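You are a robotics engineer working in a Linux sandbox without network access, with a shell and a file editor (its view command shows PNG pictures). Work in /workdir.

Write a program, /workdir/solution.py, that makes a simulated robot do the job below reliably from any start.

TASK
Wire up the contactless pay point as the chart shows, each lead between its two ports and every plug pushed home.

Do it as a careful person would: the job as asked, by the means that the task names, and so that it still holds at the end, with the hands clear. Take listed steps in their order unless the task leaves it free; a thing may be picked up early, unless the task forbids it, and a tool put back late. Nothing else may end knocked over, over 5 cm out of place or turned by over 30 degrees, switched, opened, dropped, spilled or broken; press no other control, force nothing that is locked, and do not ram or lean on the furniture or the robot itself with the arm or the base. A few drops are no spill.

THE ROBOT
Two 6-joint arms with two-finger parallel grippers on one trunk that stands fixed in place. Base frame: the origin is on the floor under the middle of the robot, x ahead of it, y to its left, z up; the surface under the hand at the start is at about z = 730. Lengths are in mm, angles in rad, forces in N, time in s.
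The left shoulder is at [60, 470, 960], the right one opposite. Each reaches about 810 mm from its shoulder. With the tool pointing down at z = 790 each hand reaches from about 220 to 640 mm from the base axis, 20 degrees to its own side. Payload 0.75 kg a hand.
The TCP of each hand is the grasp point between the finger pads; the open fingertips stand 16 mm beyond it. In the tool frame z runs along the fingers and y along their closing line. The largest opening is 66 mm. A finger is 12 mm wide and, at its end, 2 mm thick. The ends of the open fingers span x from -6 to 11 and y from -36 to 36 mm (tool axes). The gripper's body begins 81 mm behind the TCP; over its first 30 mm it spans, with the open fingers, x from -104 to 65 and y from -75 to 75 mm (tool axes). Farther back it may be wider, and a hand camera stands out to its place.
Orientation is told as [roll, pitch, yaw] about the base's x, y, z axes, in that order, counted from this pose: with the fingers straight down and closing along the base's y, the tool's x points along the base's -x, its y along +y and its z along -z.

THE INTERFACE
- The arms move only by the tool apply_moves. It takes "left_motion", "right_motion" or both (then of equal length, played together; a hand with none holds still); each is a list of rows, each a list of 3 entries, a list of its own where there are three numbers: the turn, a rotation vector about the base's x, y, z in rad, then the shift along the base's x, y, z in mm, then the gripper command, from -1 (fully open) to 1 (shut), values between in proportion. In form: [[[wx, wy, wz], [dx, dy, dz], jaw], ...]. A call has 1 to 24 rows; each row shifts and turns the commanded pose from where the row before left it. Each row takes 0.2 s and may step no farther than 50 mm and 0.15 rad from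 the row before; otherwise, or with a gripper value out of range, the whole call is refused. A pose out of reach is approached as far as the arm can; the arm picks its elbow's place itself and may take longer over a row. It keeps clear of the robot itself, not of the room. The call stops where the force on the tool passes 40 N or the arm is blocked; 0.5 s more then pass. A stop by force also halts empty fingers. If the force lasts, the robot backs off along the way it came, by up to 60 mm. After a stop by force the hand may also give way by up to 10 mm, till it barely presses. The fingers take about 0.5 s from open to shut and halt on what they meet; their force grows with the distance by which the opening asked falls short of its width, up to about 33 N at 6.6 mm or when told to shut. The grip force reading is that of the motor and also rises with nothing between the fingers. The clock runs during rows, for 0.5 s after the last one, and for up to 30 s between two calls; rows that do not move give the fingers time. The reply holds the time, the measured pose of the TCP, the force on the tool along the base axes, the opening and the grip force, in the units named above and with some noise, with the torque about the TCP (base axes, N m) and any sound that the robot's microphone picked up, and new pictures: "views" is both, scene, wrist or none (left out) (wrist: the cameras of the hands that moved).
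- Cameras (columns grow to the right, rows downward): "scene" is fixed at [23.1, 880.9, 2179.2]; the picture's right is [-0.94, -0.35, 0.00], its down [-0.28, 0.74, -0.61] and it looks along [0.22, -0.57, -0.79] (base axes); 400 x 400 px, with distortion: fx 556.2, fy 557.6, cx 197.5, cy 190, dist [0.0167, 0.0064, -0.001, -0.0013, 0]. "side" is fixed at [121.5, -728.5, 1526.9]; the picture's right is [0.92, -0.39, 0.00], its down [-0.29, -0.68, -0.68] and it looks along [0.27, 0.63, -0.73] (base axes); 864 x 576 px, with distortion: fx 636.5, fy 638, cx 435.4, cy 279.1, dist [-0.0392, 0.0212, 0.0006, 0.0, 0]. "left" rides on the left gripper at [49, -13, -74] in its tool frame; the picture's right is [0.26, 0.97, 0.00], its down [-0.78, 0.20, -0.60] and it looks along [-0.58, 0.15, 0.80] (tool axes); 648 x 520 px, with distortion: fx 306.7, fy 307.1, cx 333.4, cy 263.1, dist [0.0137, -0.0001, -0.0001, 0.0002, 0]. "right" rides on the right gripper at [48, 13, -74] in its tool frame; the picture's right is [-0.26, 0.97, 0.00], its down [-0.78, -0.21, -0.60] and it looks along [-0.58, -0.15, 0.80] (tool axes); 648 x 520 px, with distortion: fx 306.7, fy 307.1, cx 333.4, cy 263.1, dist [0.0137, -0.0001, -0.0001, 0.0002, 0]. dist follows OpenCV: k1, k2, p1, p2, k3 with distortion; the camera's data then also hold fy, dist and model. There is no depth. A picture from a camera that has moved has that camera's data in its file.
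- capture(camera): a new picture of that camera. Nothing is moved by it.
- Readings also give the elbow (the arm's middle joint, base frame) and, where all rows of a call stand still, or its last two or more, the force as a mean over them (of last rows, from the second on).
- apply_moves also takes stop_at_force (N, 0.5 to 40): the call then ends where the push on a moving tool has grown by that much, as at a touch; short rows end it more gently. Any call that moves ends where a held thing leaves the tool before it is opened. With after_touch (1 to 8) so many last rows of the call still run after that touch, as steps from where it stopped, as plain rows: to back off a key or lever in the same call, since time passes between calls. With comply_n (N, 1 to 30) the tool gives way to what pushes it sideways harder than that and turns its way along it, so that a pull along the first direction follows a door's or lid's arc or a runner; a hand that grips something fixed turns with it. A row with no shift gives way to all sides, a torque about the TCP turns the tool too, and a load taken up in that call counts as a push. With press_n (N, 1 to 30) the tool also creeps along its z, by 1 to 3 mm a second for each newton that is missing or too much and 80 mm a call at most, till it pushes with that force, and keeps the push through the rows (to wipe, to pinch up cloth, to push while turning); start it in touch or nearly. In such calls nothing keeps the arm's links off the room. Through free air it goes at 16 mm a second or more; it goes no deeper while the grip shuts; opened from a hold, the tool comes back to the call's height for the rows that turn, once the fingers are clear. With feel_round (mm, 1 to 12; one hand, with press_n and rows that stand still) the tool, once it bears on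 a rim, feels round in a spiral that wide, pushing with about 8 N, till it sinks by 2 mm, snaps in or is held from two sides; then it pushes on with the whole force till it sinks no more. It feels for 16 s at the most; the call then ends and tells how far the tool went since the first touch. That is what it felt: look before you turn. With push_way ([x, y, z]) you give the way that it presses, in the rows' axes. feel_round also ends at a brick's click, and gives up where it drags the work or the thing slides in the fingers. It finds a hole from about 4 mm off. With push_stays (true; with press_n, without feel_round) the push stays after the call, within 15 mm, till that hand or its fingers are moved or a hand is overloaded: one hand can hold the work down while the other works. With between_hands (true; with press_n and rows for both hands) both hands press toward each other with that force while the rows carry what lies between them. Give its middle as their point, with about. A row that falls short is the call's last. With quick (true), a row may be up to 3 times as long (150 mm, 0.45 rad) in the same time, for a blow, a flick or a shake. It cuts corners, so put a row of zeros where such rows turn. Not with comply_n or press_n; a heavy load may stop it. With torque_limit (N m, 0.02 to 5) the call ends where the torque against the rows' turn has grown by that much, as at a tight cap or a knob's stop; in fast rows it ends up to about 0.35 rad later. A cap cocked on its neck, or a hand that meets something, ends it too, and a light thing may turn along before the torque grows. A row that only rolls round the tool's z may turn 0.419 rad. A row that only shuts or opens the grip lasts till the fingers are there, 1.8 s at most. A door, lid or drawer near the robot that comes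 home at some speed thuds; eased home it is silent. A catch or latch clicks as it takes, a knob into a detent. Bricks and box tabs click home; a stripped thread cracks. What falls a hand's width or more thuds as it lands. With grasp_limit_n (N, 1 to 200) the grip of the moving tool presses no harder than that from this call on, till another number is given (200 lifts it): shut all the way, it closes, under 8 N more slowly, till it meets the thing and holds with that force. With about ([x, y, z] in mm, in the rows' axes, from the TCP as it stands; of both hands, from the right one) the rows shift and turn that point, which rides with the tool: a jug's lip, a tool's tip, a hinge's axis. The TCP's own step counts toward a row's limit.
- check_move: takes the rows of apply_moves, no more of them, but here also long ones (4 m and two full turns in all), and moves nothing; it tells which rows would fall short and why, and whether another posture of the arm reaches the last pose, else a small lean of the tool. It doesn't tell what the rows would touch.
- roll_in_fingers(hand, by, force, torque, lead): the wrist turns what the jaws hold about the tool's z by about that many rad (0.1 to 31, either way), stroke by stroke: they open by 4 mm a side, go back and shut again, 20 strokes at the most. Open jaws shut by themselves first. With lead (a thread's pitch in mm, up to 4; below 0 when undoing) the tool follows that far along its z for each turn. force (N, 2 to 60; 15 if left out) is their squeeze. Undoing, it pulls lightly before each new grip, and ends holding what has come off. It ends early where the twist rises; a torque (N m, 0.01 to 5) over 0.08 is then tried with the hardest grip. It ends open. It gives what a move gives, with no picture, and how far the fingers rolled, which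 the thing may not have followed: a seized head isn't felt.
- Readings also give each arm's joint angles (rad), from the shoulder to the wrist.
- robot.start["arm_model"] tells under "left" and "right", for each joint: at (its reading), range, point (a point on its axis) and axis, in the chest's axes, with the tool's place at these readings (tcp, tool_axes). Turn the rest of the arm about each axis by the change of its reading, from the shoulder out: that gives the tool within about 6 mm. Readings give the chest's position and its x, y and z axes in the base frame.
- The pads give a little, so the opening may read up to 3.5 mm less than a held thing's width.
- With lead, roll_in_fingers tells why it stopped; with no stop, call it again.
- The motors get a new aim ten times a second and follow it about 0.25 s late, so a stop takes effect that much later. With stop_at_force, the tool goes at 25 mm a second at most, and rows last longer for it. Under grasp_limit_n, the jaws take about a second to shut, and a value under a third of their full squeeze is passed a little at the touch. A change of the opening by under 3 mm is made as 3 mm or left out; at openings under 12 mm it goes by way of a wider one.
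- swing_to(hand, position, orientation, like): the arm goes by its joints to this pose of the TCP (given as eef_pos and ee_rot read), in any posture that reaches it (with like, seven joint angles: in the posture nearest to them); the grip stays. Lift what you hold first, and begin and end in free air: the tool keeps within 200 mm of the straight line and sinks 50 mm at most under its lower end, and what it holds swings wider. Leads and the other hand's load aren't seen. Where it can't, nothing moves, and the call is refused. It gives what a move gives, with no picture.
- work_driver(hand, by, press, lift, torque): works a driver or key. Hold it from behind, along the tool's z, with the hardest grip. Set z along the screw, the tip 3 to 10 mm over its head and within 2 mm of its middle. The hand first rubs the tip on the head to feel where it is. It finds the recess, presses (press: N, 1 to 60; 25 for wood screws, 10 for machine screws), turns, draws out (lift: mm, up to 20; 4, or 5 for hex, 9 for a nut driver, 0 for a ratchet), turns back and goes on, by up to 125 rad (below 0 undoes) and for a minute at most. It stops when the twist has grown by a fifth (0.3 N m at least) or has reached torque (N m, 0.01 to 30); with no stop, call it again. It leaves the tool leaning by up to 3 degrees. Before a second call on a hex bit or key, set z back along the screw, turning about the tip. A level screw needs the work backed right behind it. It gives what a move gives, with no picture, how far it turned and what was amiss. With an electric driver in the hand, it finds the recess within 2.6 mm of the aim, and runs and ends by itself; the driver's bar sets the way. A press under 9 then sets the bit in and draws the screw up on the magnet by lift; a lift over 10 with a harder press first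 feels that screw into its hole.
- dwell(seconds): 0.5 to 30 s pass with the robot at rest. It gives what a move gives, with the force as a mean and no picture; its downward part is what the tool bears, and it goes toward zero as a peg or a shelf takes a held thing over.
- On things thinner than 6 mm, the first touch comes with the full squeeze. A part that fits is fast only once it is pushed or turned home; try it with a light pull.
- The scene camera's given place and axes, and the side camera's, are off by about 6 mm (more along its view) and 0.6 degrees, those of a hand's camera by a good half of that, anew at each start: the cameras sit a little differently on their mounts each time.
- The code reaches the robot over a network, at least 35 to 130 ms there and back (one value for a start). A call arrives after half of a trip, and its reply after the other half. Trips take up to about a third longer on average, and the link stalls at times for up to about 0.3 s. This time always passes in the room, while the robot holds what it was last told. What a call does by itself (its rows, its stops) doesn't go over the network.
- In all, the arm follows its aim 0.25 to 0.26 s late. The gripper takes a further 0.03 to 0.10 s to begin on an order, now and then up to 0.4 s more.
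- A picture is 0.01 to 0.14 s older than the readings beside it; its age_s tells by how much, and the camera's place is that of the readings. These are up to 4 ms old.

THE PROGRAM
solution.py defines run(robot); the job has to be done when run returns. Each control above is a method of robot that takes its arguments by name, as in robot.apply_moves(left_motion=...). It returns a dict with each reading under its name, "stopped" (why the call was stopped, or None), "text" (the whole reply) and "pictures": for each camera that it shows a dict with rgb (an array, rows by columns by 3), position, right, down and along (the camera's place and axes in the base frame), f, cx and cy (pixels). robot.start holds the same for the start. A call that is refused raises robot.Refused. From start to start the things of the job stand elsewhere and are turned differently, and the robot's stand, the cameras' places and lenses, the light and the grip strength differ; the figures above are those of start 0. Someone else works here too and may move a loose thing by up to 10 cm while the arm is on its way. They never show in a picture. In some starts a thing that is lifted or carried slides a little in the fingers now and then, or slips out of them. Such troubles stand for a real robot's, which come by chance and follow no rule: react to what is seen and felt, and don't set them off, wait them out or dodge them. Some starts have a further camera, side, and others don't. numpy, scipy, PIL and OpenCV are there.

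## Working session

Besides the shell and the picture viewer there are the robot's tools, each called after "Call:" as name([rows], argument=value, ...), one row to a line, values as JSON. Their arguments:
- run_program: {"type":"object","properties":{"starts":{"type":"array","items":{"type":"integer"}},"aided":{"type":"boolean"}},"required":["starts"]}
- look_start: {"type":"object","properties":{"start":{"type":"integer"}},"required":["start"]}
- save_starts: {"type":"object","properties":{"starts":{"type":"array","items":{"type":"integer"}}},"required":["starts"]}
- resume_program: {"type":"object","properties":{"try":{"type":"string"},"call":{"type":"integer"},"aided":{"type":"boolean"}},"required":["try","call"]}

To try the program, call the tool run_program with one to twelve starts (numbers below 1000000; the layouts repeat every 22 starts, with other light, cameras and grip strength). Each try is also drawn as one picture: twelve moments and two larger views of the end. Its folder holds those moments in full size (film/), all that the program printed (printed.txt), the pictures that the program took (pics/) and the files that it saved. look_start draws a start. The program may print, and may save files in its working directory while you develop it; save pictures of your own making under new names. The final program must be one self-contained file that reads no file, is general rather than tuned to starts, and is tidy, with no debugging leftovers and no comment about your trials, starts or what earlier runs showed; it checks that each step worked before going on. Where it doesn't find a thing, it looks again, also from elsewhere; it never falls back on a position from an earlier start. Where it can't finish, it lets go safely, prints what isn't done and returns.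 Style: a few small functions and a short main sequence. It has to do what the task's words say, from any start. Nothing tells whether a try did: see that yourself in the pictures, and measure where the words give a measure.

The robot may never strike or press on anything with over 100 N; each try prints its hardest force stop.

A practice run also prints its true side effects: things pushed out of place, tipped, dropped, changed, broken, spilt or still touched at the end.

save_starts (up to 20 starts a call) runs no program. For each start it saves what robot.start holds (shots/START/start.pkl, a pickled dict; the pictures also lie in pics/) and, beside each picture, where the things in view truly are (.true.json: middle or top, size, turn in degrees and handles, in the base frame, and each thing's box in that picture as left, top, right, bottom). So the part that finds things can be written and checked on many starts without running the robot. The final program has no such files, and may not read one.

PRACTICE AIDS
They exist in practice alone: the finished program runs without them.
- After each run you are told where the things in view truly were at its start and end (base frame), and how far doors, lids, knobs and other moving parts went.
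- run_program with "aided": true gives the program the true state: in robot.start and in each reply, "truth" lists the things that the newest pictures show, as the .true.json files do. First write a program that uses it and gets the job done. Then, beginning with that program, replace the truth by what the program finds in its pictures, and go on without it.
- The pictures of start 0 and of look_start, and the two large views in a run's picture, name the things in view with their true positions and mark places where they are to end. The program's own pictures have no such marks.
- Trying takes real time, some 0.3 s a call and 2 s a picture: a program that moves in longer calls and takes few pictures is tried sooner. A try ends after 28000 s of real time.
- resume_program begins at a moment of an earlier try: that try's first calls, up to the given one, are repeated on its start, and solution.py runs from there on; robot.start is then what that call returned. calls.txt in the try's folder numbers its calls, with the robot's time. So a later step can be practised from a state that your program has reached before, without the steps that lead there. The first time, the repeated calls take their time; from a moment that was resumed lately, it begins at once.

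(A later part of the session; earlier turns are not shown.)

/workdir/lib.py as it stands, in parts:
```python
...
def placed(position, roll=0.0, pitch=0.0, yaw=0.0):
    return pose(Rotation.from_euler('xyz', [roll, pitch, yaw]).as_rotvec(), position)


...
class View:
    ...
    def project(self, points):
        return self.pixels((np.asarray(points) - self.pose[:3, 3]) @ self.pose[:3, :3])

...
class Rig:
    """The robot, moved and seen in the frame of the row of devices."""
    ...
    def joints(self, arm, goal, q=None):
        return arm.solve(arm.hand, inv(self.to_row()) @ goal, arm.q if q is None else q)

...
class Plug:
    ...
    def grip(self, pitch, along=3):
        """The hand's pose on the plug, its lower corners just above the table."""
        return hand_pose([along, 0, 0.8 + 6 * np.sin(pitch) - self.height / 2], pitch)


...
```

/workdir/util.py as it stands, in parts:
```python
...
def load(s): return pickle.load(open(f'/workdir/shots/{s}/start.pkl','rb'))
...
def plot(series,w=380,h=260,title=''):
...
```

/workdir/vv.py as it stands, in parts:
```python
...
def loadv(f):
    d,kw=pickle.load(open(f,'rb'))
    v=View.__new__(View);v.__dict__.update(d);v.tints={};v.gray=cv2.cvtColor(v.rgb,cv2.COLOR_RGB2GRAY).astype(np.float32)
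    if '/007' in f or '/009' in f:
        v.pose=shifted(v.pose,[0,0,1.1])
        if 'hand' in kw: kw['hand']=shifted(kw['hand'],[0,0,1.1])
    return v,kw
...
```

View /workdir/tmp/m1.png

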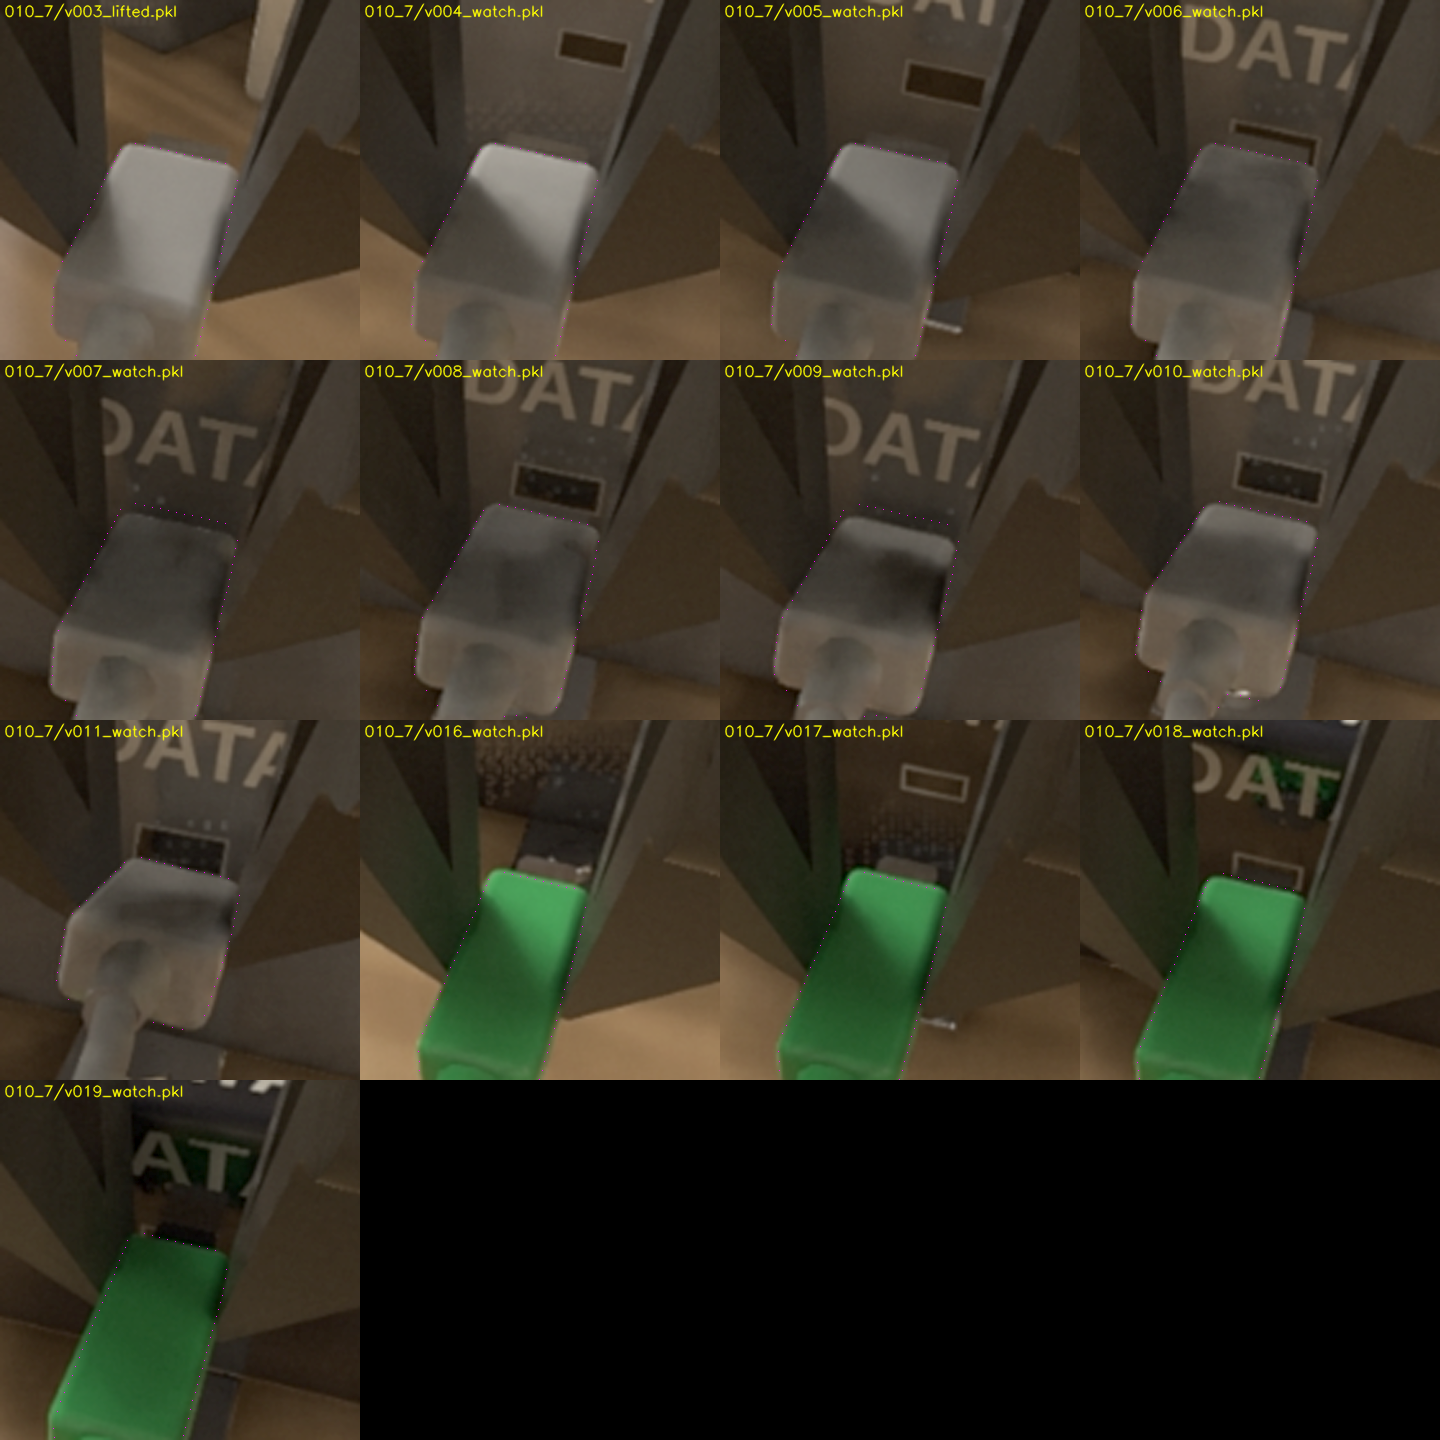

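```bash
cd /workdir && cat > t19.py <<'E'
from vv import *
from util import plot
ims=[]
for s in (3,7):
  L=pickle.load(open(f'runs/010_start{s}/log.pkl','rb'))
  for side in('left','right'):
    D=[];Tq=[]
    for l in L:
        if l['side']!=side or l['f'] is None or np.allclose(l['aim'],l['q']): continue
        T,ax,pt=l['chain'];f=-np.array(l['f1']);t=-np.array(l['t'])*1000
        tau=np.cross(ax,T[:3,3]-pt)@f+ax@t
        D.append((l['aim']-l['q'])*1000);Tq.append(tau/1000)
    D=np.array(D);Tq=np.array(Tq)
    if not len(D): continue
    o=[]
    for j in range(6):
        k,b=np.polyfit(D[:,j],Tq[:,j],1);o.append((round(k*1000),round(b,2),round(float(np.std(Tq[:,j]-k*D[:,j]-b)),2)))
        ims.append(plot([(D[:,j],Tq[:,j],0)],260,200,f'{s}{side} j{j}'))
    print(s,side,[tuple(map(float,x)) for x in o])
montage(ims,6)
E
python t19.py
```

```text
3 left [(74.0, -0.02, 0.46), (116.0, -2.24, 1.44), (175.0, -0.23, 2.5), (46.0, -0.38, 0.35), (95.0, -1.64, 1.3), (6.0, -0.06, 0.11)]
3 right [(28.0, 0.01, 0.24), (161.0, -1.6, 1.36), (231.0, 1.54, 1.82), (13.0, -0.4, 0.37), (139.0, -1.96, 1.06), (8.0, 0.12, 0.05)]
7 left [(67.0, -0.0, 0.37), (137.0, -1.25, 1.94), (240.0, -0.13, 2.23), (31.0, -0.19, 0.51), (105.0, -0.75, 1.14), (2.0, -0.02, 0.06)]
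7 right [(62.0, 0.26, 0.41), (163.0, -2.67, 1.71), (192.0, -0.97, 2.56), (49.0, -0.21, 0.43), (105.0, -1.92, 1.05), (4.0, -0.01, 0.07)]
```

View /workdir/tmp/m1.png

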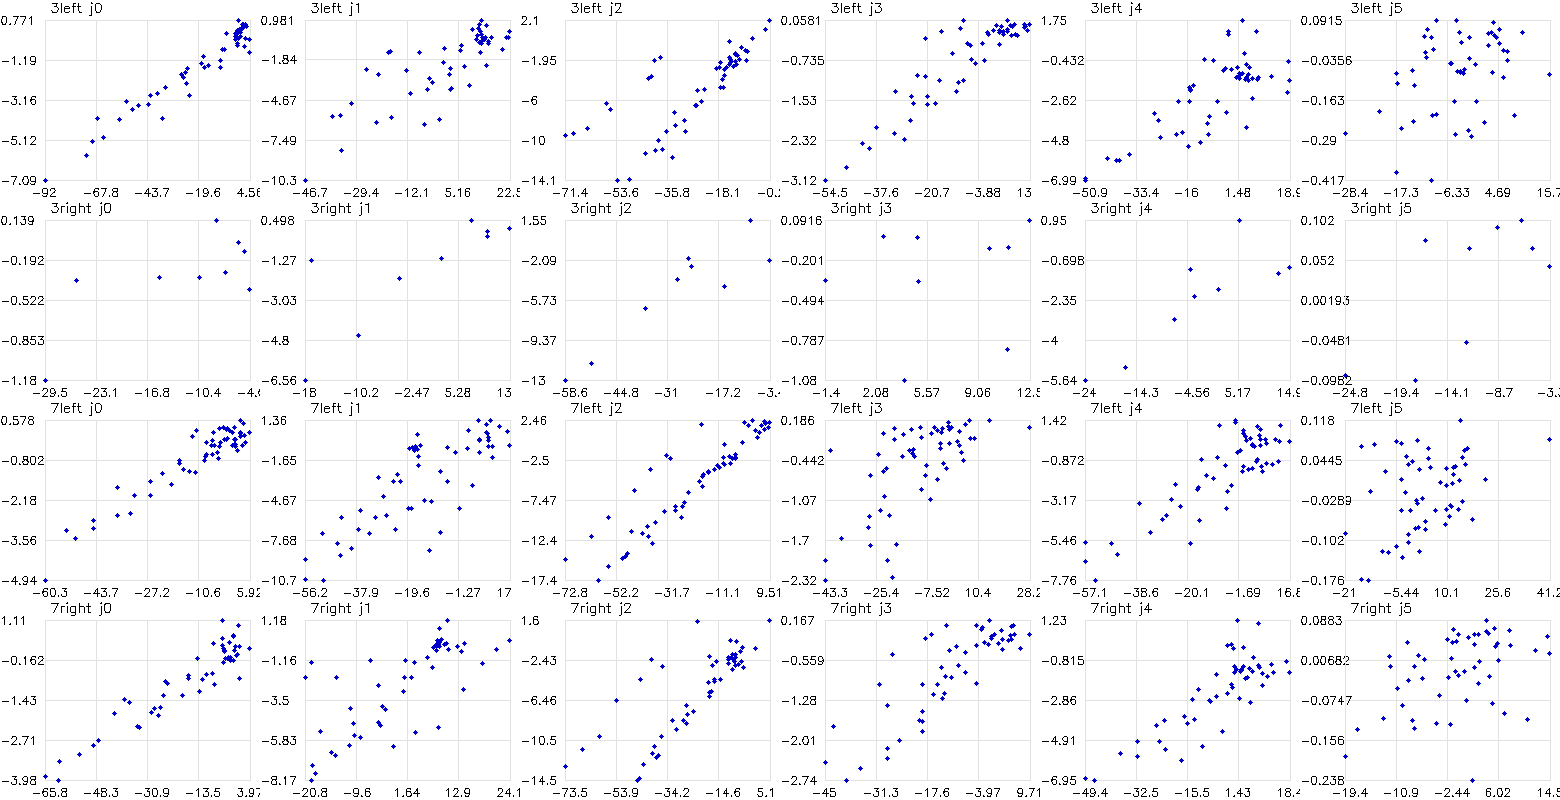

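```bash
cd /workdir && cat > t19.py <<'E'
from vv import *
from util import plot
ims=[];AD=[];AT=[]
for s in (3,7):
  L=pickle.load(open(f'runs/010_start{s}/log.pkl','rb'))
  for side in('left','right'):
    seqs=[];cur=[]
    for l in L:
        if l['side']!=side: continue
        if (l['tag'][0]=='F' or l['tag']=='-4') and l['f'] is not None and not np.allclose(l['aim'],l['q']):
            T,ax,pt=l['chain'];f=-np.array(l['f']);t=-np.array(l['t'])*1000
            tau=np.cross(ax,T[:3,3]-pt)@f+ax@t
            cur.append(np.r_[(l['aim']-l['q'])*1000,tau/1000])
        elif cur: seqs.append(np.array(cur));cur=[]
    X=np.concatenate([q-q.mean(0) for q in seqs]);AD.append(X)
    print(s,side,np.round([(X[:,j]@X[:,6+j])/(X[:,j]@X[:,j])*1000 for j in range(6)]))
    if s==7:
      for j in range(6): ims.append(plot([(q[:,j],q[:,6+j]) for q in seqs],260,200,f'{s}{side} j{j}'))
X=np.concatenate(AD);print(np.round([(X[:,j]@X[:,6+j])/(X[:,j]@X[:,j])*1000 for j in range(6)]))
montage(ims,6)
E
python t19.py; sed -n 1,6p runs/010_start7/calls.txt | cut -c1-300; grep -c . runs/010_start7/calls.txt; tail -3 runs/010_start7/calls.txt | cut -c1-300
```

```text
3 left [ 71. 179. 296.  52. 109.  14.]
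3 right [ 27. 237. 305.   4. 131.   8.]
7 left [ 65. 175. 285.  30. 100.   3.]
7 right [ 68. 268. 295.  58. 113.   7.]
[ 68. 192. 291.  46. 107.   6.]
1 2.2 s apply_moves
2 5.1 s apply_moves
3 7.5 s apply_moves
4 7.6 s capture
5 11.3 s apply_moves
6 11.5 s capture
384
382 462.8 s apply_moves
383 462.9 s capture
384 465.2 s apply_moves
```

View /workdir/tmp/m1.png

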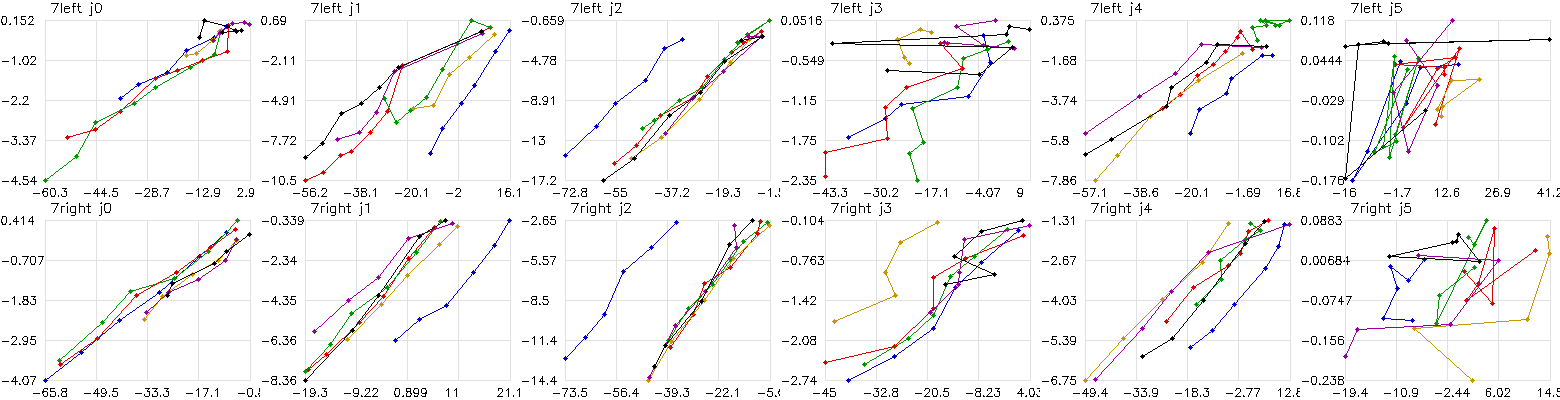

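```bash
cd /workdir && cat runs/010_start7/printed.txt | head -20; ls runs/010_start7/pics | tail -5; python - <<'E'
import json,glob
t=json.load(open(glob.glob('shots/7/pics/*scene*.true.json')[0]))
print(type(t))
for x in (t if isinstance(t,list) else t.get('things',t)): print({k:v for k,v in x.items() if k not in('box',)})
E
```

```text
413_right.png
422_right.json
422_right.png
427_right.json
427_right.png
<class 'dict'>
{'name': 'green lead', 'centre': [299.0, 365.0, 732.0], 'corners': [[237.0, 330.0, 732.0], [391.0, 304.0, 735.0], [395.0, 420.0, 734.0], [253.0, 418.0, 732.0]], 'top_z': 735.0}
{'name': 'green plug', 'centre': [416.0, 420.0, 734.0], 'size': [14.0, 9.0, 46.0], 'yaw': -92.0, 'tilt': 90, 'foot_top_z': [730.0, 739.0]}
{'name': 'green plug', 'centre': [413.0, 304.0, 735.0], 'size': [17.0, 10.0, 49.0], 'yaw': -92.0, 'tilt': 90, 'foot_top_z': [730.0, 740.0]}
{'name': 'grey lead', 'centre': [295.0, -19.0, 732.0], 'corners': [[227.0, -8.0, 732.0], [266.0, -83.0, 732.0], [403.0, -27.0, 735.0], [355.0, 77.0, 735.0]], 'top_z': 735.0}
{'name': 'grey plug', 'centre': [375.0, 87.0, 735.0], 'size': [17.0, 10.0, 49.0], 'yaw': -62.0, 'tilt': 90, 'foot_top_z': [730.0, 740.0]}
{'name': 'grey plug', 'centre': [424.0, -18.0, 735.0], 'size': [17.0, 10.0, 49.0], 'yaw': -67.0, 'tilt': 90, 'foot_top_z': [730.0, 740.0]}
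{'name': 'yellow lead', 'centre': [294.0, -33.0, 734.0], 'corners': [[236.0, 2.0, 735.0], [252.0, -85.0, 733.0], [396.0, -78.0, 736.0], [379.0, 36.0, 736.0]], 'top_z': 736.0}
{'name': 'yellow plug', 'centre': [403.0, 40.0, 736.0], 'size': [15.0, 13.0, 53.0], 'yaw': -81.0, 'tilt': 90, 'foot_top_z': [730.0, 743.0]}
{'name': 'yellow plug', 'centre': [421.0, -75.0, 736.0], 'size': [15.0, 13.0, 53.0], 'yaw': -83.0, 'tilt': 90, 'foot_top_z': [730.0, 743.0]}
{'name': 'red lead', 'centre': [304.0, -317.0, 733.0], 'corners': [[240.0, -295.0, 732.0], [278.0, -382.0, 732.0], [415.0, -315.0, 736.0], [352.0, -217.0, 736.0]], 'top_z': 736.0}
{'name': 'red plug', 'centre': [371.0, -205.0, 736.0], 'size': [12.0, 12.0, 50.0], 'yaw': -57.0, 'tilt': 90, 'foot_top_z': [730.0, 742.0]}
{'name': 'red plug', 'centre': [434.0, -302.0, 736.0], 'size': [12.0, 12.0, 50.0], 'yaw': -57.0, 'tilt': 90, 'foot_top_z': [730.0, 742.0]}
{'name': 'wiring chart', 'centre': [742.0, 40.0, 903.0], 'size': [420.0, 178.0, 345.0], 'yaw': -92.0, 'tilt': 0, 'foot_top_z': [730.0, 1075.0]}
```

View /workdir/runs/010_start7/film.png

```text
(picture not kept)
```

```bash
cd /workdir && cat > t20.py <<'E'
from vv import *
for f in sorted(glob.glob('runs/010_start7/v01[3-9]*')+glob.glob('runs/010_start7/v02[0-5]*')):
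    v,kw=loadv(f)
    r=v.project(v.points)-v.spots
    print(f[-14:],[(np.round(p).astype(int).tolist(),np.round(x,1).tolist()) for p,x in zip(v.points,r) if p[1]>270][:5])
E
python t20.py
```

```text
v013_hover.pkl [([0, 335, 36], [-0.2, -0.2]), ([0, 343, 53], [0.1, 0.2]), ([0, 327, 53], [0.0, 0.2]), ([11, 342, 60], [0.1, 0.2]), ([11, 327, 60], [-0.6, 0.2])]
/v014_near.pkl []
015_lifted.pkl []
v016_watch.pkl [([0, 335, 36], [-0.3, -0.3]), ([0, 343, 53], [0.2, 0.3]), ([0, 327, 53], [-0.1, 0.2]), ([11, 342, 60], [0.1, 0.5]), ([11, 327, 60], [-1.0, 0.3])]
v017_watch.pkl [([0, 335, 36], [-0.6, -0.4]), ([0, 343, 53], [0.2, 0.3]), ([11, 342, 60], [0.1, 0.4]), ([11, 327, 60], [-1.1, 0.2])]
v018_watch.pkl [([0, 343, 53], [0.6, 0.3]), ([11, 342, 60], [0.3, 0.3]), ([11, 327, 60], [-1.0, 0.0])]
v019_watch.pkl [([11, 342, 60], [0.1, 0.0]), ([11, 327, 60], [-0.1, -0.0])]
v020_watch.pkl [([0, 335, 36], [-0.5, 0.2]), ([11, 342, 60], [0.4, 1.1]), ([11, 327, 60], [-1.1, 0.8])]
v021_watch.pkl [([11, 342, 60], [0.1, 0.0]), ([11, 327, 60], [-0.1, -0.0])]
v022_watch.pkl [([0, 335, 36], [0.3, -1.0]), ([0, 343, 53], [1.4, 0.0]), ([11, 342, 60], [1.2, -0.1]), ([11, 327, 60], [-0.2, -0.4])]
v023_watch.pkl [([11, 342, 60], [0.1, 0.0]), ([11, 327, 60], [-0.1, -0.0])]
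v024_after.pkl [([0, 335, 36], [-0.5, -0.2]), ([0, 343, 53], [-0.2, 0.1]), ([0, 327, 53], [-0.2, 0.1]), ([11, 342, 60], [-0.2, 0.2]), ([11, 327, 60], [-0.8, 0.1])]
v025_hover.pkl []
```

```bash
cd /workdir && cat > t21.py <<'E'
from vv import *
import json,time
from util import load
class R: pass
r=R();r.start=load(3);rig=Rig(r);rig.row[:]=[0,0,0,0,0,730]
arm=rig.arms[0];print(np.round(arm.limits,2))
P=Plug('red','barrel',None)
def info(x,y,z,yaw,p):
    q,s=rig.joints(arm,placed([x,y,z],yaw=yaw)@P.grip(p),arm.at)
    m=np.minimum(q-arm.limits[0],arm.limits[1]-q)
    return f'{q[3]:5.2f}/{q[4]:5.2f}'+('S' if s>.5 else 'L%d'%m.argmin() if m.min()<.045 else ' ').ljust(2)
t=time.time()
for x,y,z,yaw in [(525,440,36,0),(525,385,36,0),(475,385,36,0),(525,250,36,0),(475,250,36,0),(525,30,36,0),(525,0,36,0),(475,0,36,0),(475,-30,36,0),(480,440,6,.5),(480,440,6,0),(480,440,6,-.5),(420,440,6,.5),(420,440,6,-.5),(480,300,6,.5),(480,300,6,-.5),(400,300,6,.5),(400,300,6,-.5),(400,0,6,0),(400,-30,6,0),(400,-30,6,.5),(400,-30,6,-.5),(350,-50,6,0)]:
    print((x,y,z,yaw),*[info(x,y,z,yaw,p) for p in (0.05,.13,.2,.3,.4,.5,.6,.66)])
print(time.time()-t)
E
python t21.py; python - <<'E'
import json,glob
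for s in range(22):
    t=json.load(open(glob.glob(f'/workdir/shots/{s}/pics/*scene*.true.json')[0]))['things']
    c=[x for x in t if x['name']=='wiring chart'][0]['centre']
    print(s,c[:2],' '.join(f"{x['name'][:3]}({x['centre'][0]:.0f},{x['centre'][1]:.0f},{x['yaw']+90:.0f})" for x in sorted(t,key=lambda x:-x['centre'][1]) if 'plug' in x['name'] and x['name'].split()[0] in('green','grey','yellow','red')).replace('gre','G'))
E
```

```text
[[-3.05 -1.82  0.03 -3.05 -1.83 -3.05]
 [ 3.05  1.22  3.11  3.05  2.2   3.05]]
(525, 440, 36, 0) -0.00/ 0.85   -0.01/ 0.72   -0.02/ 0.61   -0.05/ 0.46   -0.10/ 0.30   -0.29/ 0.14    0.91/-0.06    0.37/-0.15  
(525, 385, 36, 0) -0.01/ 0.87   -0.04/ 0.74   -0.06/ 0.64   -0.13/ 0.48   -0.26/ 0.33   -0.60/ 0.19   -1.62/ 0.13   -2.19/ 0.18  
(475, 385, 36, 0) -0.01/ 0.75   -0.05/ 0.63   -0.09/ 0.53   -0.18/ 0.38   -0.41/ 0.24   -1.13/ 0.14   -2.17/ 0.19   -2.44/ 0.27  
(525, 250, 36, 0) -0.03/ 0.99   -0.07/ 0.87   -0.13/ 0.77   -0.24/ 0.63   -0.40/ 0.51   -0.67/ 0.41   -1.06/ 0.35   -1.33/ 0.35  
(475, 250, 36, 0) -0.03/ 0.86   -0.09/ 0.76   -0.16/ 0.67   -0.30/ 0.54   -0.52/ 0.44   -0.86/ 0.37   -1.29/ 0.36   -1.53/ 0.38  
(525, 30, 36, 0) -0.03/ 1.80S  -0.09/ 1.62S  -0.14/ 1.59S  -0.23/ 1.25L1 -0.34/ 1.07   -0.47/ 0.95   -0.62/ 0.86   -0.73/ 0.82  
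(525, 0, 36, 0) -0.03/ 1.46S  -0.09/ 1.79S  -0.14/ 1.80S  -0.21/ 1.53S  -0.31/ 1.31S  -0.44/ 1.11L1 -0.58/ 0.98   -0.67/ 0.93  
(475, 0, 36, 0) -0.04/ 1.68S  -0.10/ 1.66S  -0.16/ 1.38S  -0.26/ 1.19   -0.37/ 1.06   -0.50/ 0.97   -0.65/ 0.90   -0.75/ 0.87  
(475, -30, 36, 0) -0.04/ 1.35S  -0.10/ 1.80S  -0.16/ 1.82S  -0.24/ 1.55S  -0.35/ 1.26S  -0.47/ 1.11   -0.60/ 1.02   -0.69/ 0.98  
(480, 440, 6, 0.5) -0.04/ 0.68   -0.13/ 0.58   -0.24/ 0.50   -0.48/ 0.40   -0.83/ 0.34   -1.27/ 0.34   -1.64/ 0.40   -1.79/ 0.46  
(480, 440, 6, 0) -0.01/ 0.67   -0.02/ 0.55   -0.04/ 0.44   -0.09/ 0.28   -0.28/ 0.12    0.71/-0.07    0.24/-0.23    0.19/-0.34  
(480, 440, 6, -0.5)  0.03/ 0.67    0.10/ 0.57    0.20/ 0.47    0.42/ 0.35    0.83/ 0.27    1.43/ 0.26    1.91/ 0.33    2.08/ 0.41  
(420, 440, 6, 0.5) -0.05/ 0.54   -0.17/ 0.45   -0.33/ 0.38   -0.68/ 0.30   -1.18/ 0.28   -1.62/ 0.34   -1.89/ 0.45   -1.98/ 0.52  
(420, 440, 6, -0.5)  0.04/ 0.54    0.13/ 0.43    0.27/ 0.34    0.64/ 0.24    1.34/ 0.20    1.94/ 0.28    2.22/ 0.41    2.31/ 0.50  
(480, 300, 6, 0.5) -0.05/ 0.77   -0.16/ 0.70   -0.27/ 0.65   -0.46/ 0.59   -0.68/ 0.56   -0.91/ 0.56   -1.12/ 0.60   -1.23/ 0.63  
(480, 300, 6, -0.5)  0.01/ 0.75    0.03/ 0.62    0.05/ 0.52    0.11/ 0.36    0.27/ 0.20    1.20/ 0.08   -0.55/-0.17   -0.38/-0.26  
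(400, 300, 6, 0.5) -0.07/ 0.60   -0.21/ 0.55   -0.36/ 0.51   -0.60/ 0.48   -0.85/ 0.49   -1.07/ 0.53   -1.24/ 0.60   -1.32/ 0.65  
(400, 300, 6, -0.5)  0.00/ 0.57    0.01/ 0.45    0.02/ 0.35    0.07/ 0.19    0.68/ 0.03   -0.16/-0.15   -0.09/-0.33   -0.08/-0.44  
(400, 0, 6, 0) -0.04/ 1.21   -0.12/ 1.12   -0.19/ 1.05   -0.31/ 0.96   -0.45/ 0.89   -0.60/ 0.85   -0.77/ 0.82   -0.86/ 0.82  
(400, -30, 6, 0) -0.04/ 1.40S  -0.11/ 1.27L1 -0.18/ 1.18   -0.30/ 1.08   -0.42/ 1.00   -0.56/ 0.95   -0.71/ 0.91   -0.80/ 0.91  
(400, -30, 6, 0.5) -0.05/ 1.44S  -0.13/ 1.43S  -0.20/ 1.42S  -0.30/ 1.42S  -0.40/ 1.43S  -0.50/ 1.45S  -0.60/ 1.47S  -0.66/ 1.46S 
(400, -30, 6, -0.5) -0.02/ 1.37S  -0.07/ 1.17   -0.11/ 1.04   -0.19/ 0.86   -0.31/ 0.71   -0.48/ 0.58   -0.73/ 0.48   -0.92/ 0.44  
(350, -50, 6, 0) -0.04/ 1.32L1 -0.12/ 1.23   -0.20/ 1.16   -0.31/ 1.08   -0.43/ 1.02   -0.57/ 0.99   -0.70/ 0.97   -0.79/ 0.97  
0.6139800548553467Traceback (most recent call last):
  File "<stdin>", line 4, in <module>
IndexError: list index out of range
```

```bash
cd /workdir && python - <<'E'
import json,glob
for s in range(22):
    T={}
    for f in glob.glob(f'/workdir/shots/{s}/pics/*.true.json'):
        for x in json.load(open(f))['things']: T[x['name'],tuple(x['centre'])]=x
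    t=list(T.values())
    c=[x for x in t if x['name']=='wiring chart']
    n={'green':'N','grey':'g','yellow':'Y','red':'R'}
    print(s,c and [int(a) for a in c[0]['centre'][:2]],' '.join(f"{n[x['name'].split()[0]]}({x['centre'][0]:.0f},{x['centre'][1]:.0f},{x['yaw']+90:.0f})" for x in sorted(t,key=lambda x:-x['centre'][1]) if 'plug' in x['name'] and x['name'].split()[0] in n))
E
```

```text
0 [] N(491,208,-30) N(435,107,-30) g(445,28,-19) g(408,-81,-19) Y(428,-131,11) Y(451,-244,11) R(444,-354,-12) R(419,-468,-12)
1 [] N(424,191,2) N(429,75,2) g(357,4,14) g(385,-109,14) Y(482,-116,-25) Y(434,-222,-25) R(389,-288,35) R(455,-384,35)
2 [] N(438,435,-13) N(413,322,-13) g(384,78,14) Y(484,12,-5) g(412,-34,14) Y(474,-104,-5) R(445,-208,0) R(446,-324,0)
3 [] N(462,271,15) N(492,159,15) g(455,44,-18) g(418,-66,-18) Y(442,-158,-6) Y(430,-273,-6) R(405,-325,1) R(406,-441,1)
4 [] N(352,153,22) g(405,93,14) N(395,45,22) g(433,-19,15) Y(429,-120,-18) R(370,-178,14) Y(394,-230,-18) R(411,-301,7)
5 [] N(344,360,38) N(417,269,39) g(387,156,1) g(377,42,-3) Y(396,-8,-9) Y(377,-122,-9) R(354,-247,20) R(393,-356,20)
6 [] N(446,384,-24) N(399,278,-24) g(446,220,-8) Y(396,153,4) g(431,105,-8) Y(404,37,5) R(465,-189,2) R(469,-305,2)
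7 [742, 40] N(416,420,-2) N(413,304,-2) g(375,87,28) Y(403,40,9) g(424,-18,23) Y(421,-75,7) R(371,-205,33) R(434,-302,33)
8 [752, -22] N(357,242,21) g(314,139,39) N(400,134,21) g(379,44,39) Y(404,-38,-19) R(442,-132,-3) Y(366,-149,-18) R(438,-248,-2)
9 [] N(416,300,3) N(423,184,3) g(429,83,32) g(489,-16,34) Y(464,-87,5) Y(454,-184,2) R(453,-263,-20) R(410,-370,-22)
10 [] N(401,200,21) N(445,92,21) g(375,0,5) Y(475,-60,8) g(387,-117,8) Y(492,-175,8) R(454,-283,-6) R(442,-399,-6)
11 [] N(336,269,26) N(388,165,26) g(427,90,2) g(431,-26,2) Y(454,-62,-2) Y(450,-178,-2) R(455,-299,-6) R(443,-414,-6)
12 [] N(492,139,-34) N(429,42,-34) g(444,-57,15) Y(474,-103,-2) g(476,-169,11) Y(471,-219,-2) R(459,-366,6) R(471,-482,6)
13 [] N(378,416,10) N(399,302,10) g(427,241,31) g(486,144,26) Y(470,71,19) Y(487,-38,10) R(456,-108,9) R(474,-223,9)
14 [] N(378,224,31) N(439,126,30) g(425,55,-24) g(376,-50,-27) Y(468,-55,-14) Y(443,-169,-13) R(433,-318,-19) R(395,-428,-19)
15 [] N(459,406,-31) N(400,306,-31) g(440,247,23) g(485,140,23) Y(459,58,-3) Y(452,-57,-3) R(331,-128,26) R(383,-232,26)
16 [] N(382,417,-2) N(379,301,-2) g(417,88,19) Y(472,28,-2) g(463,-17,16) Y(465,-86,-5) R(442,-147,-26) R(403,-256,-30)
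17 [747, 72] N(329,331,26) N(381,227,26) g(364,46,19) Y(420,-13,10) g(401,-65,22) Y(441,-127,11) R(363,-243,4) R(371,-359,4)
18 [] N(419,382,-24) N(372,275,-24) g(412,171,-23) g(367,64,-23) Y(381,-4,15) Y(412,-116,15) R(379,-181,19) R(417,-291,19)
19 [] N(382,399,35) N(450,305,35) g(407,121,-12) Y(407,74,15) g(363,0,-14) Y(455,-35,19) R(438,-166,15) R(468,-278,15)
20 [804, -174] N(428,290,11) N(452,176,11) g(443,73,-26) g(391,-31,-26) Y(444,-104,-27) Y(392,-207,-27) R(426,-312,-2) R(421,-428,-2)
21 [] N(356,300,9) N(376,186,9) g(436,137,17) g(469,25,17) Y(460,-53,-10) Y(441,-167,-10) R(493,-304,-3) R(487,-420,-3)
```

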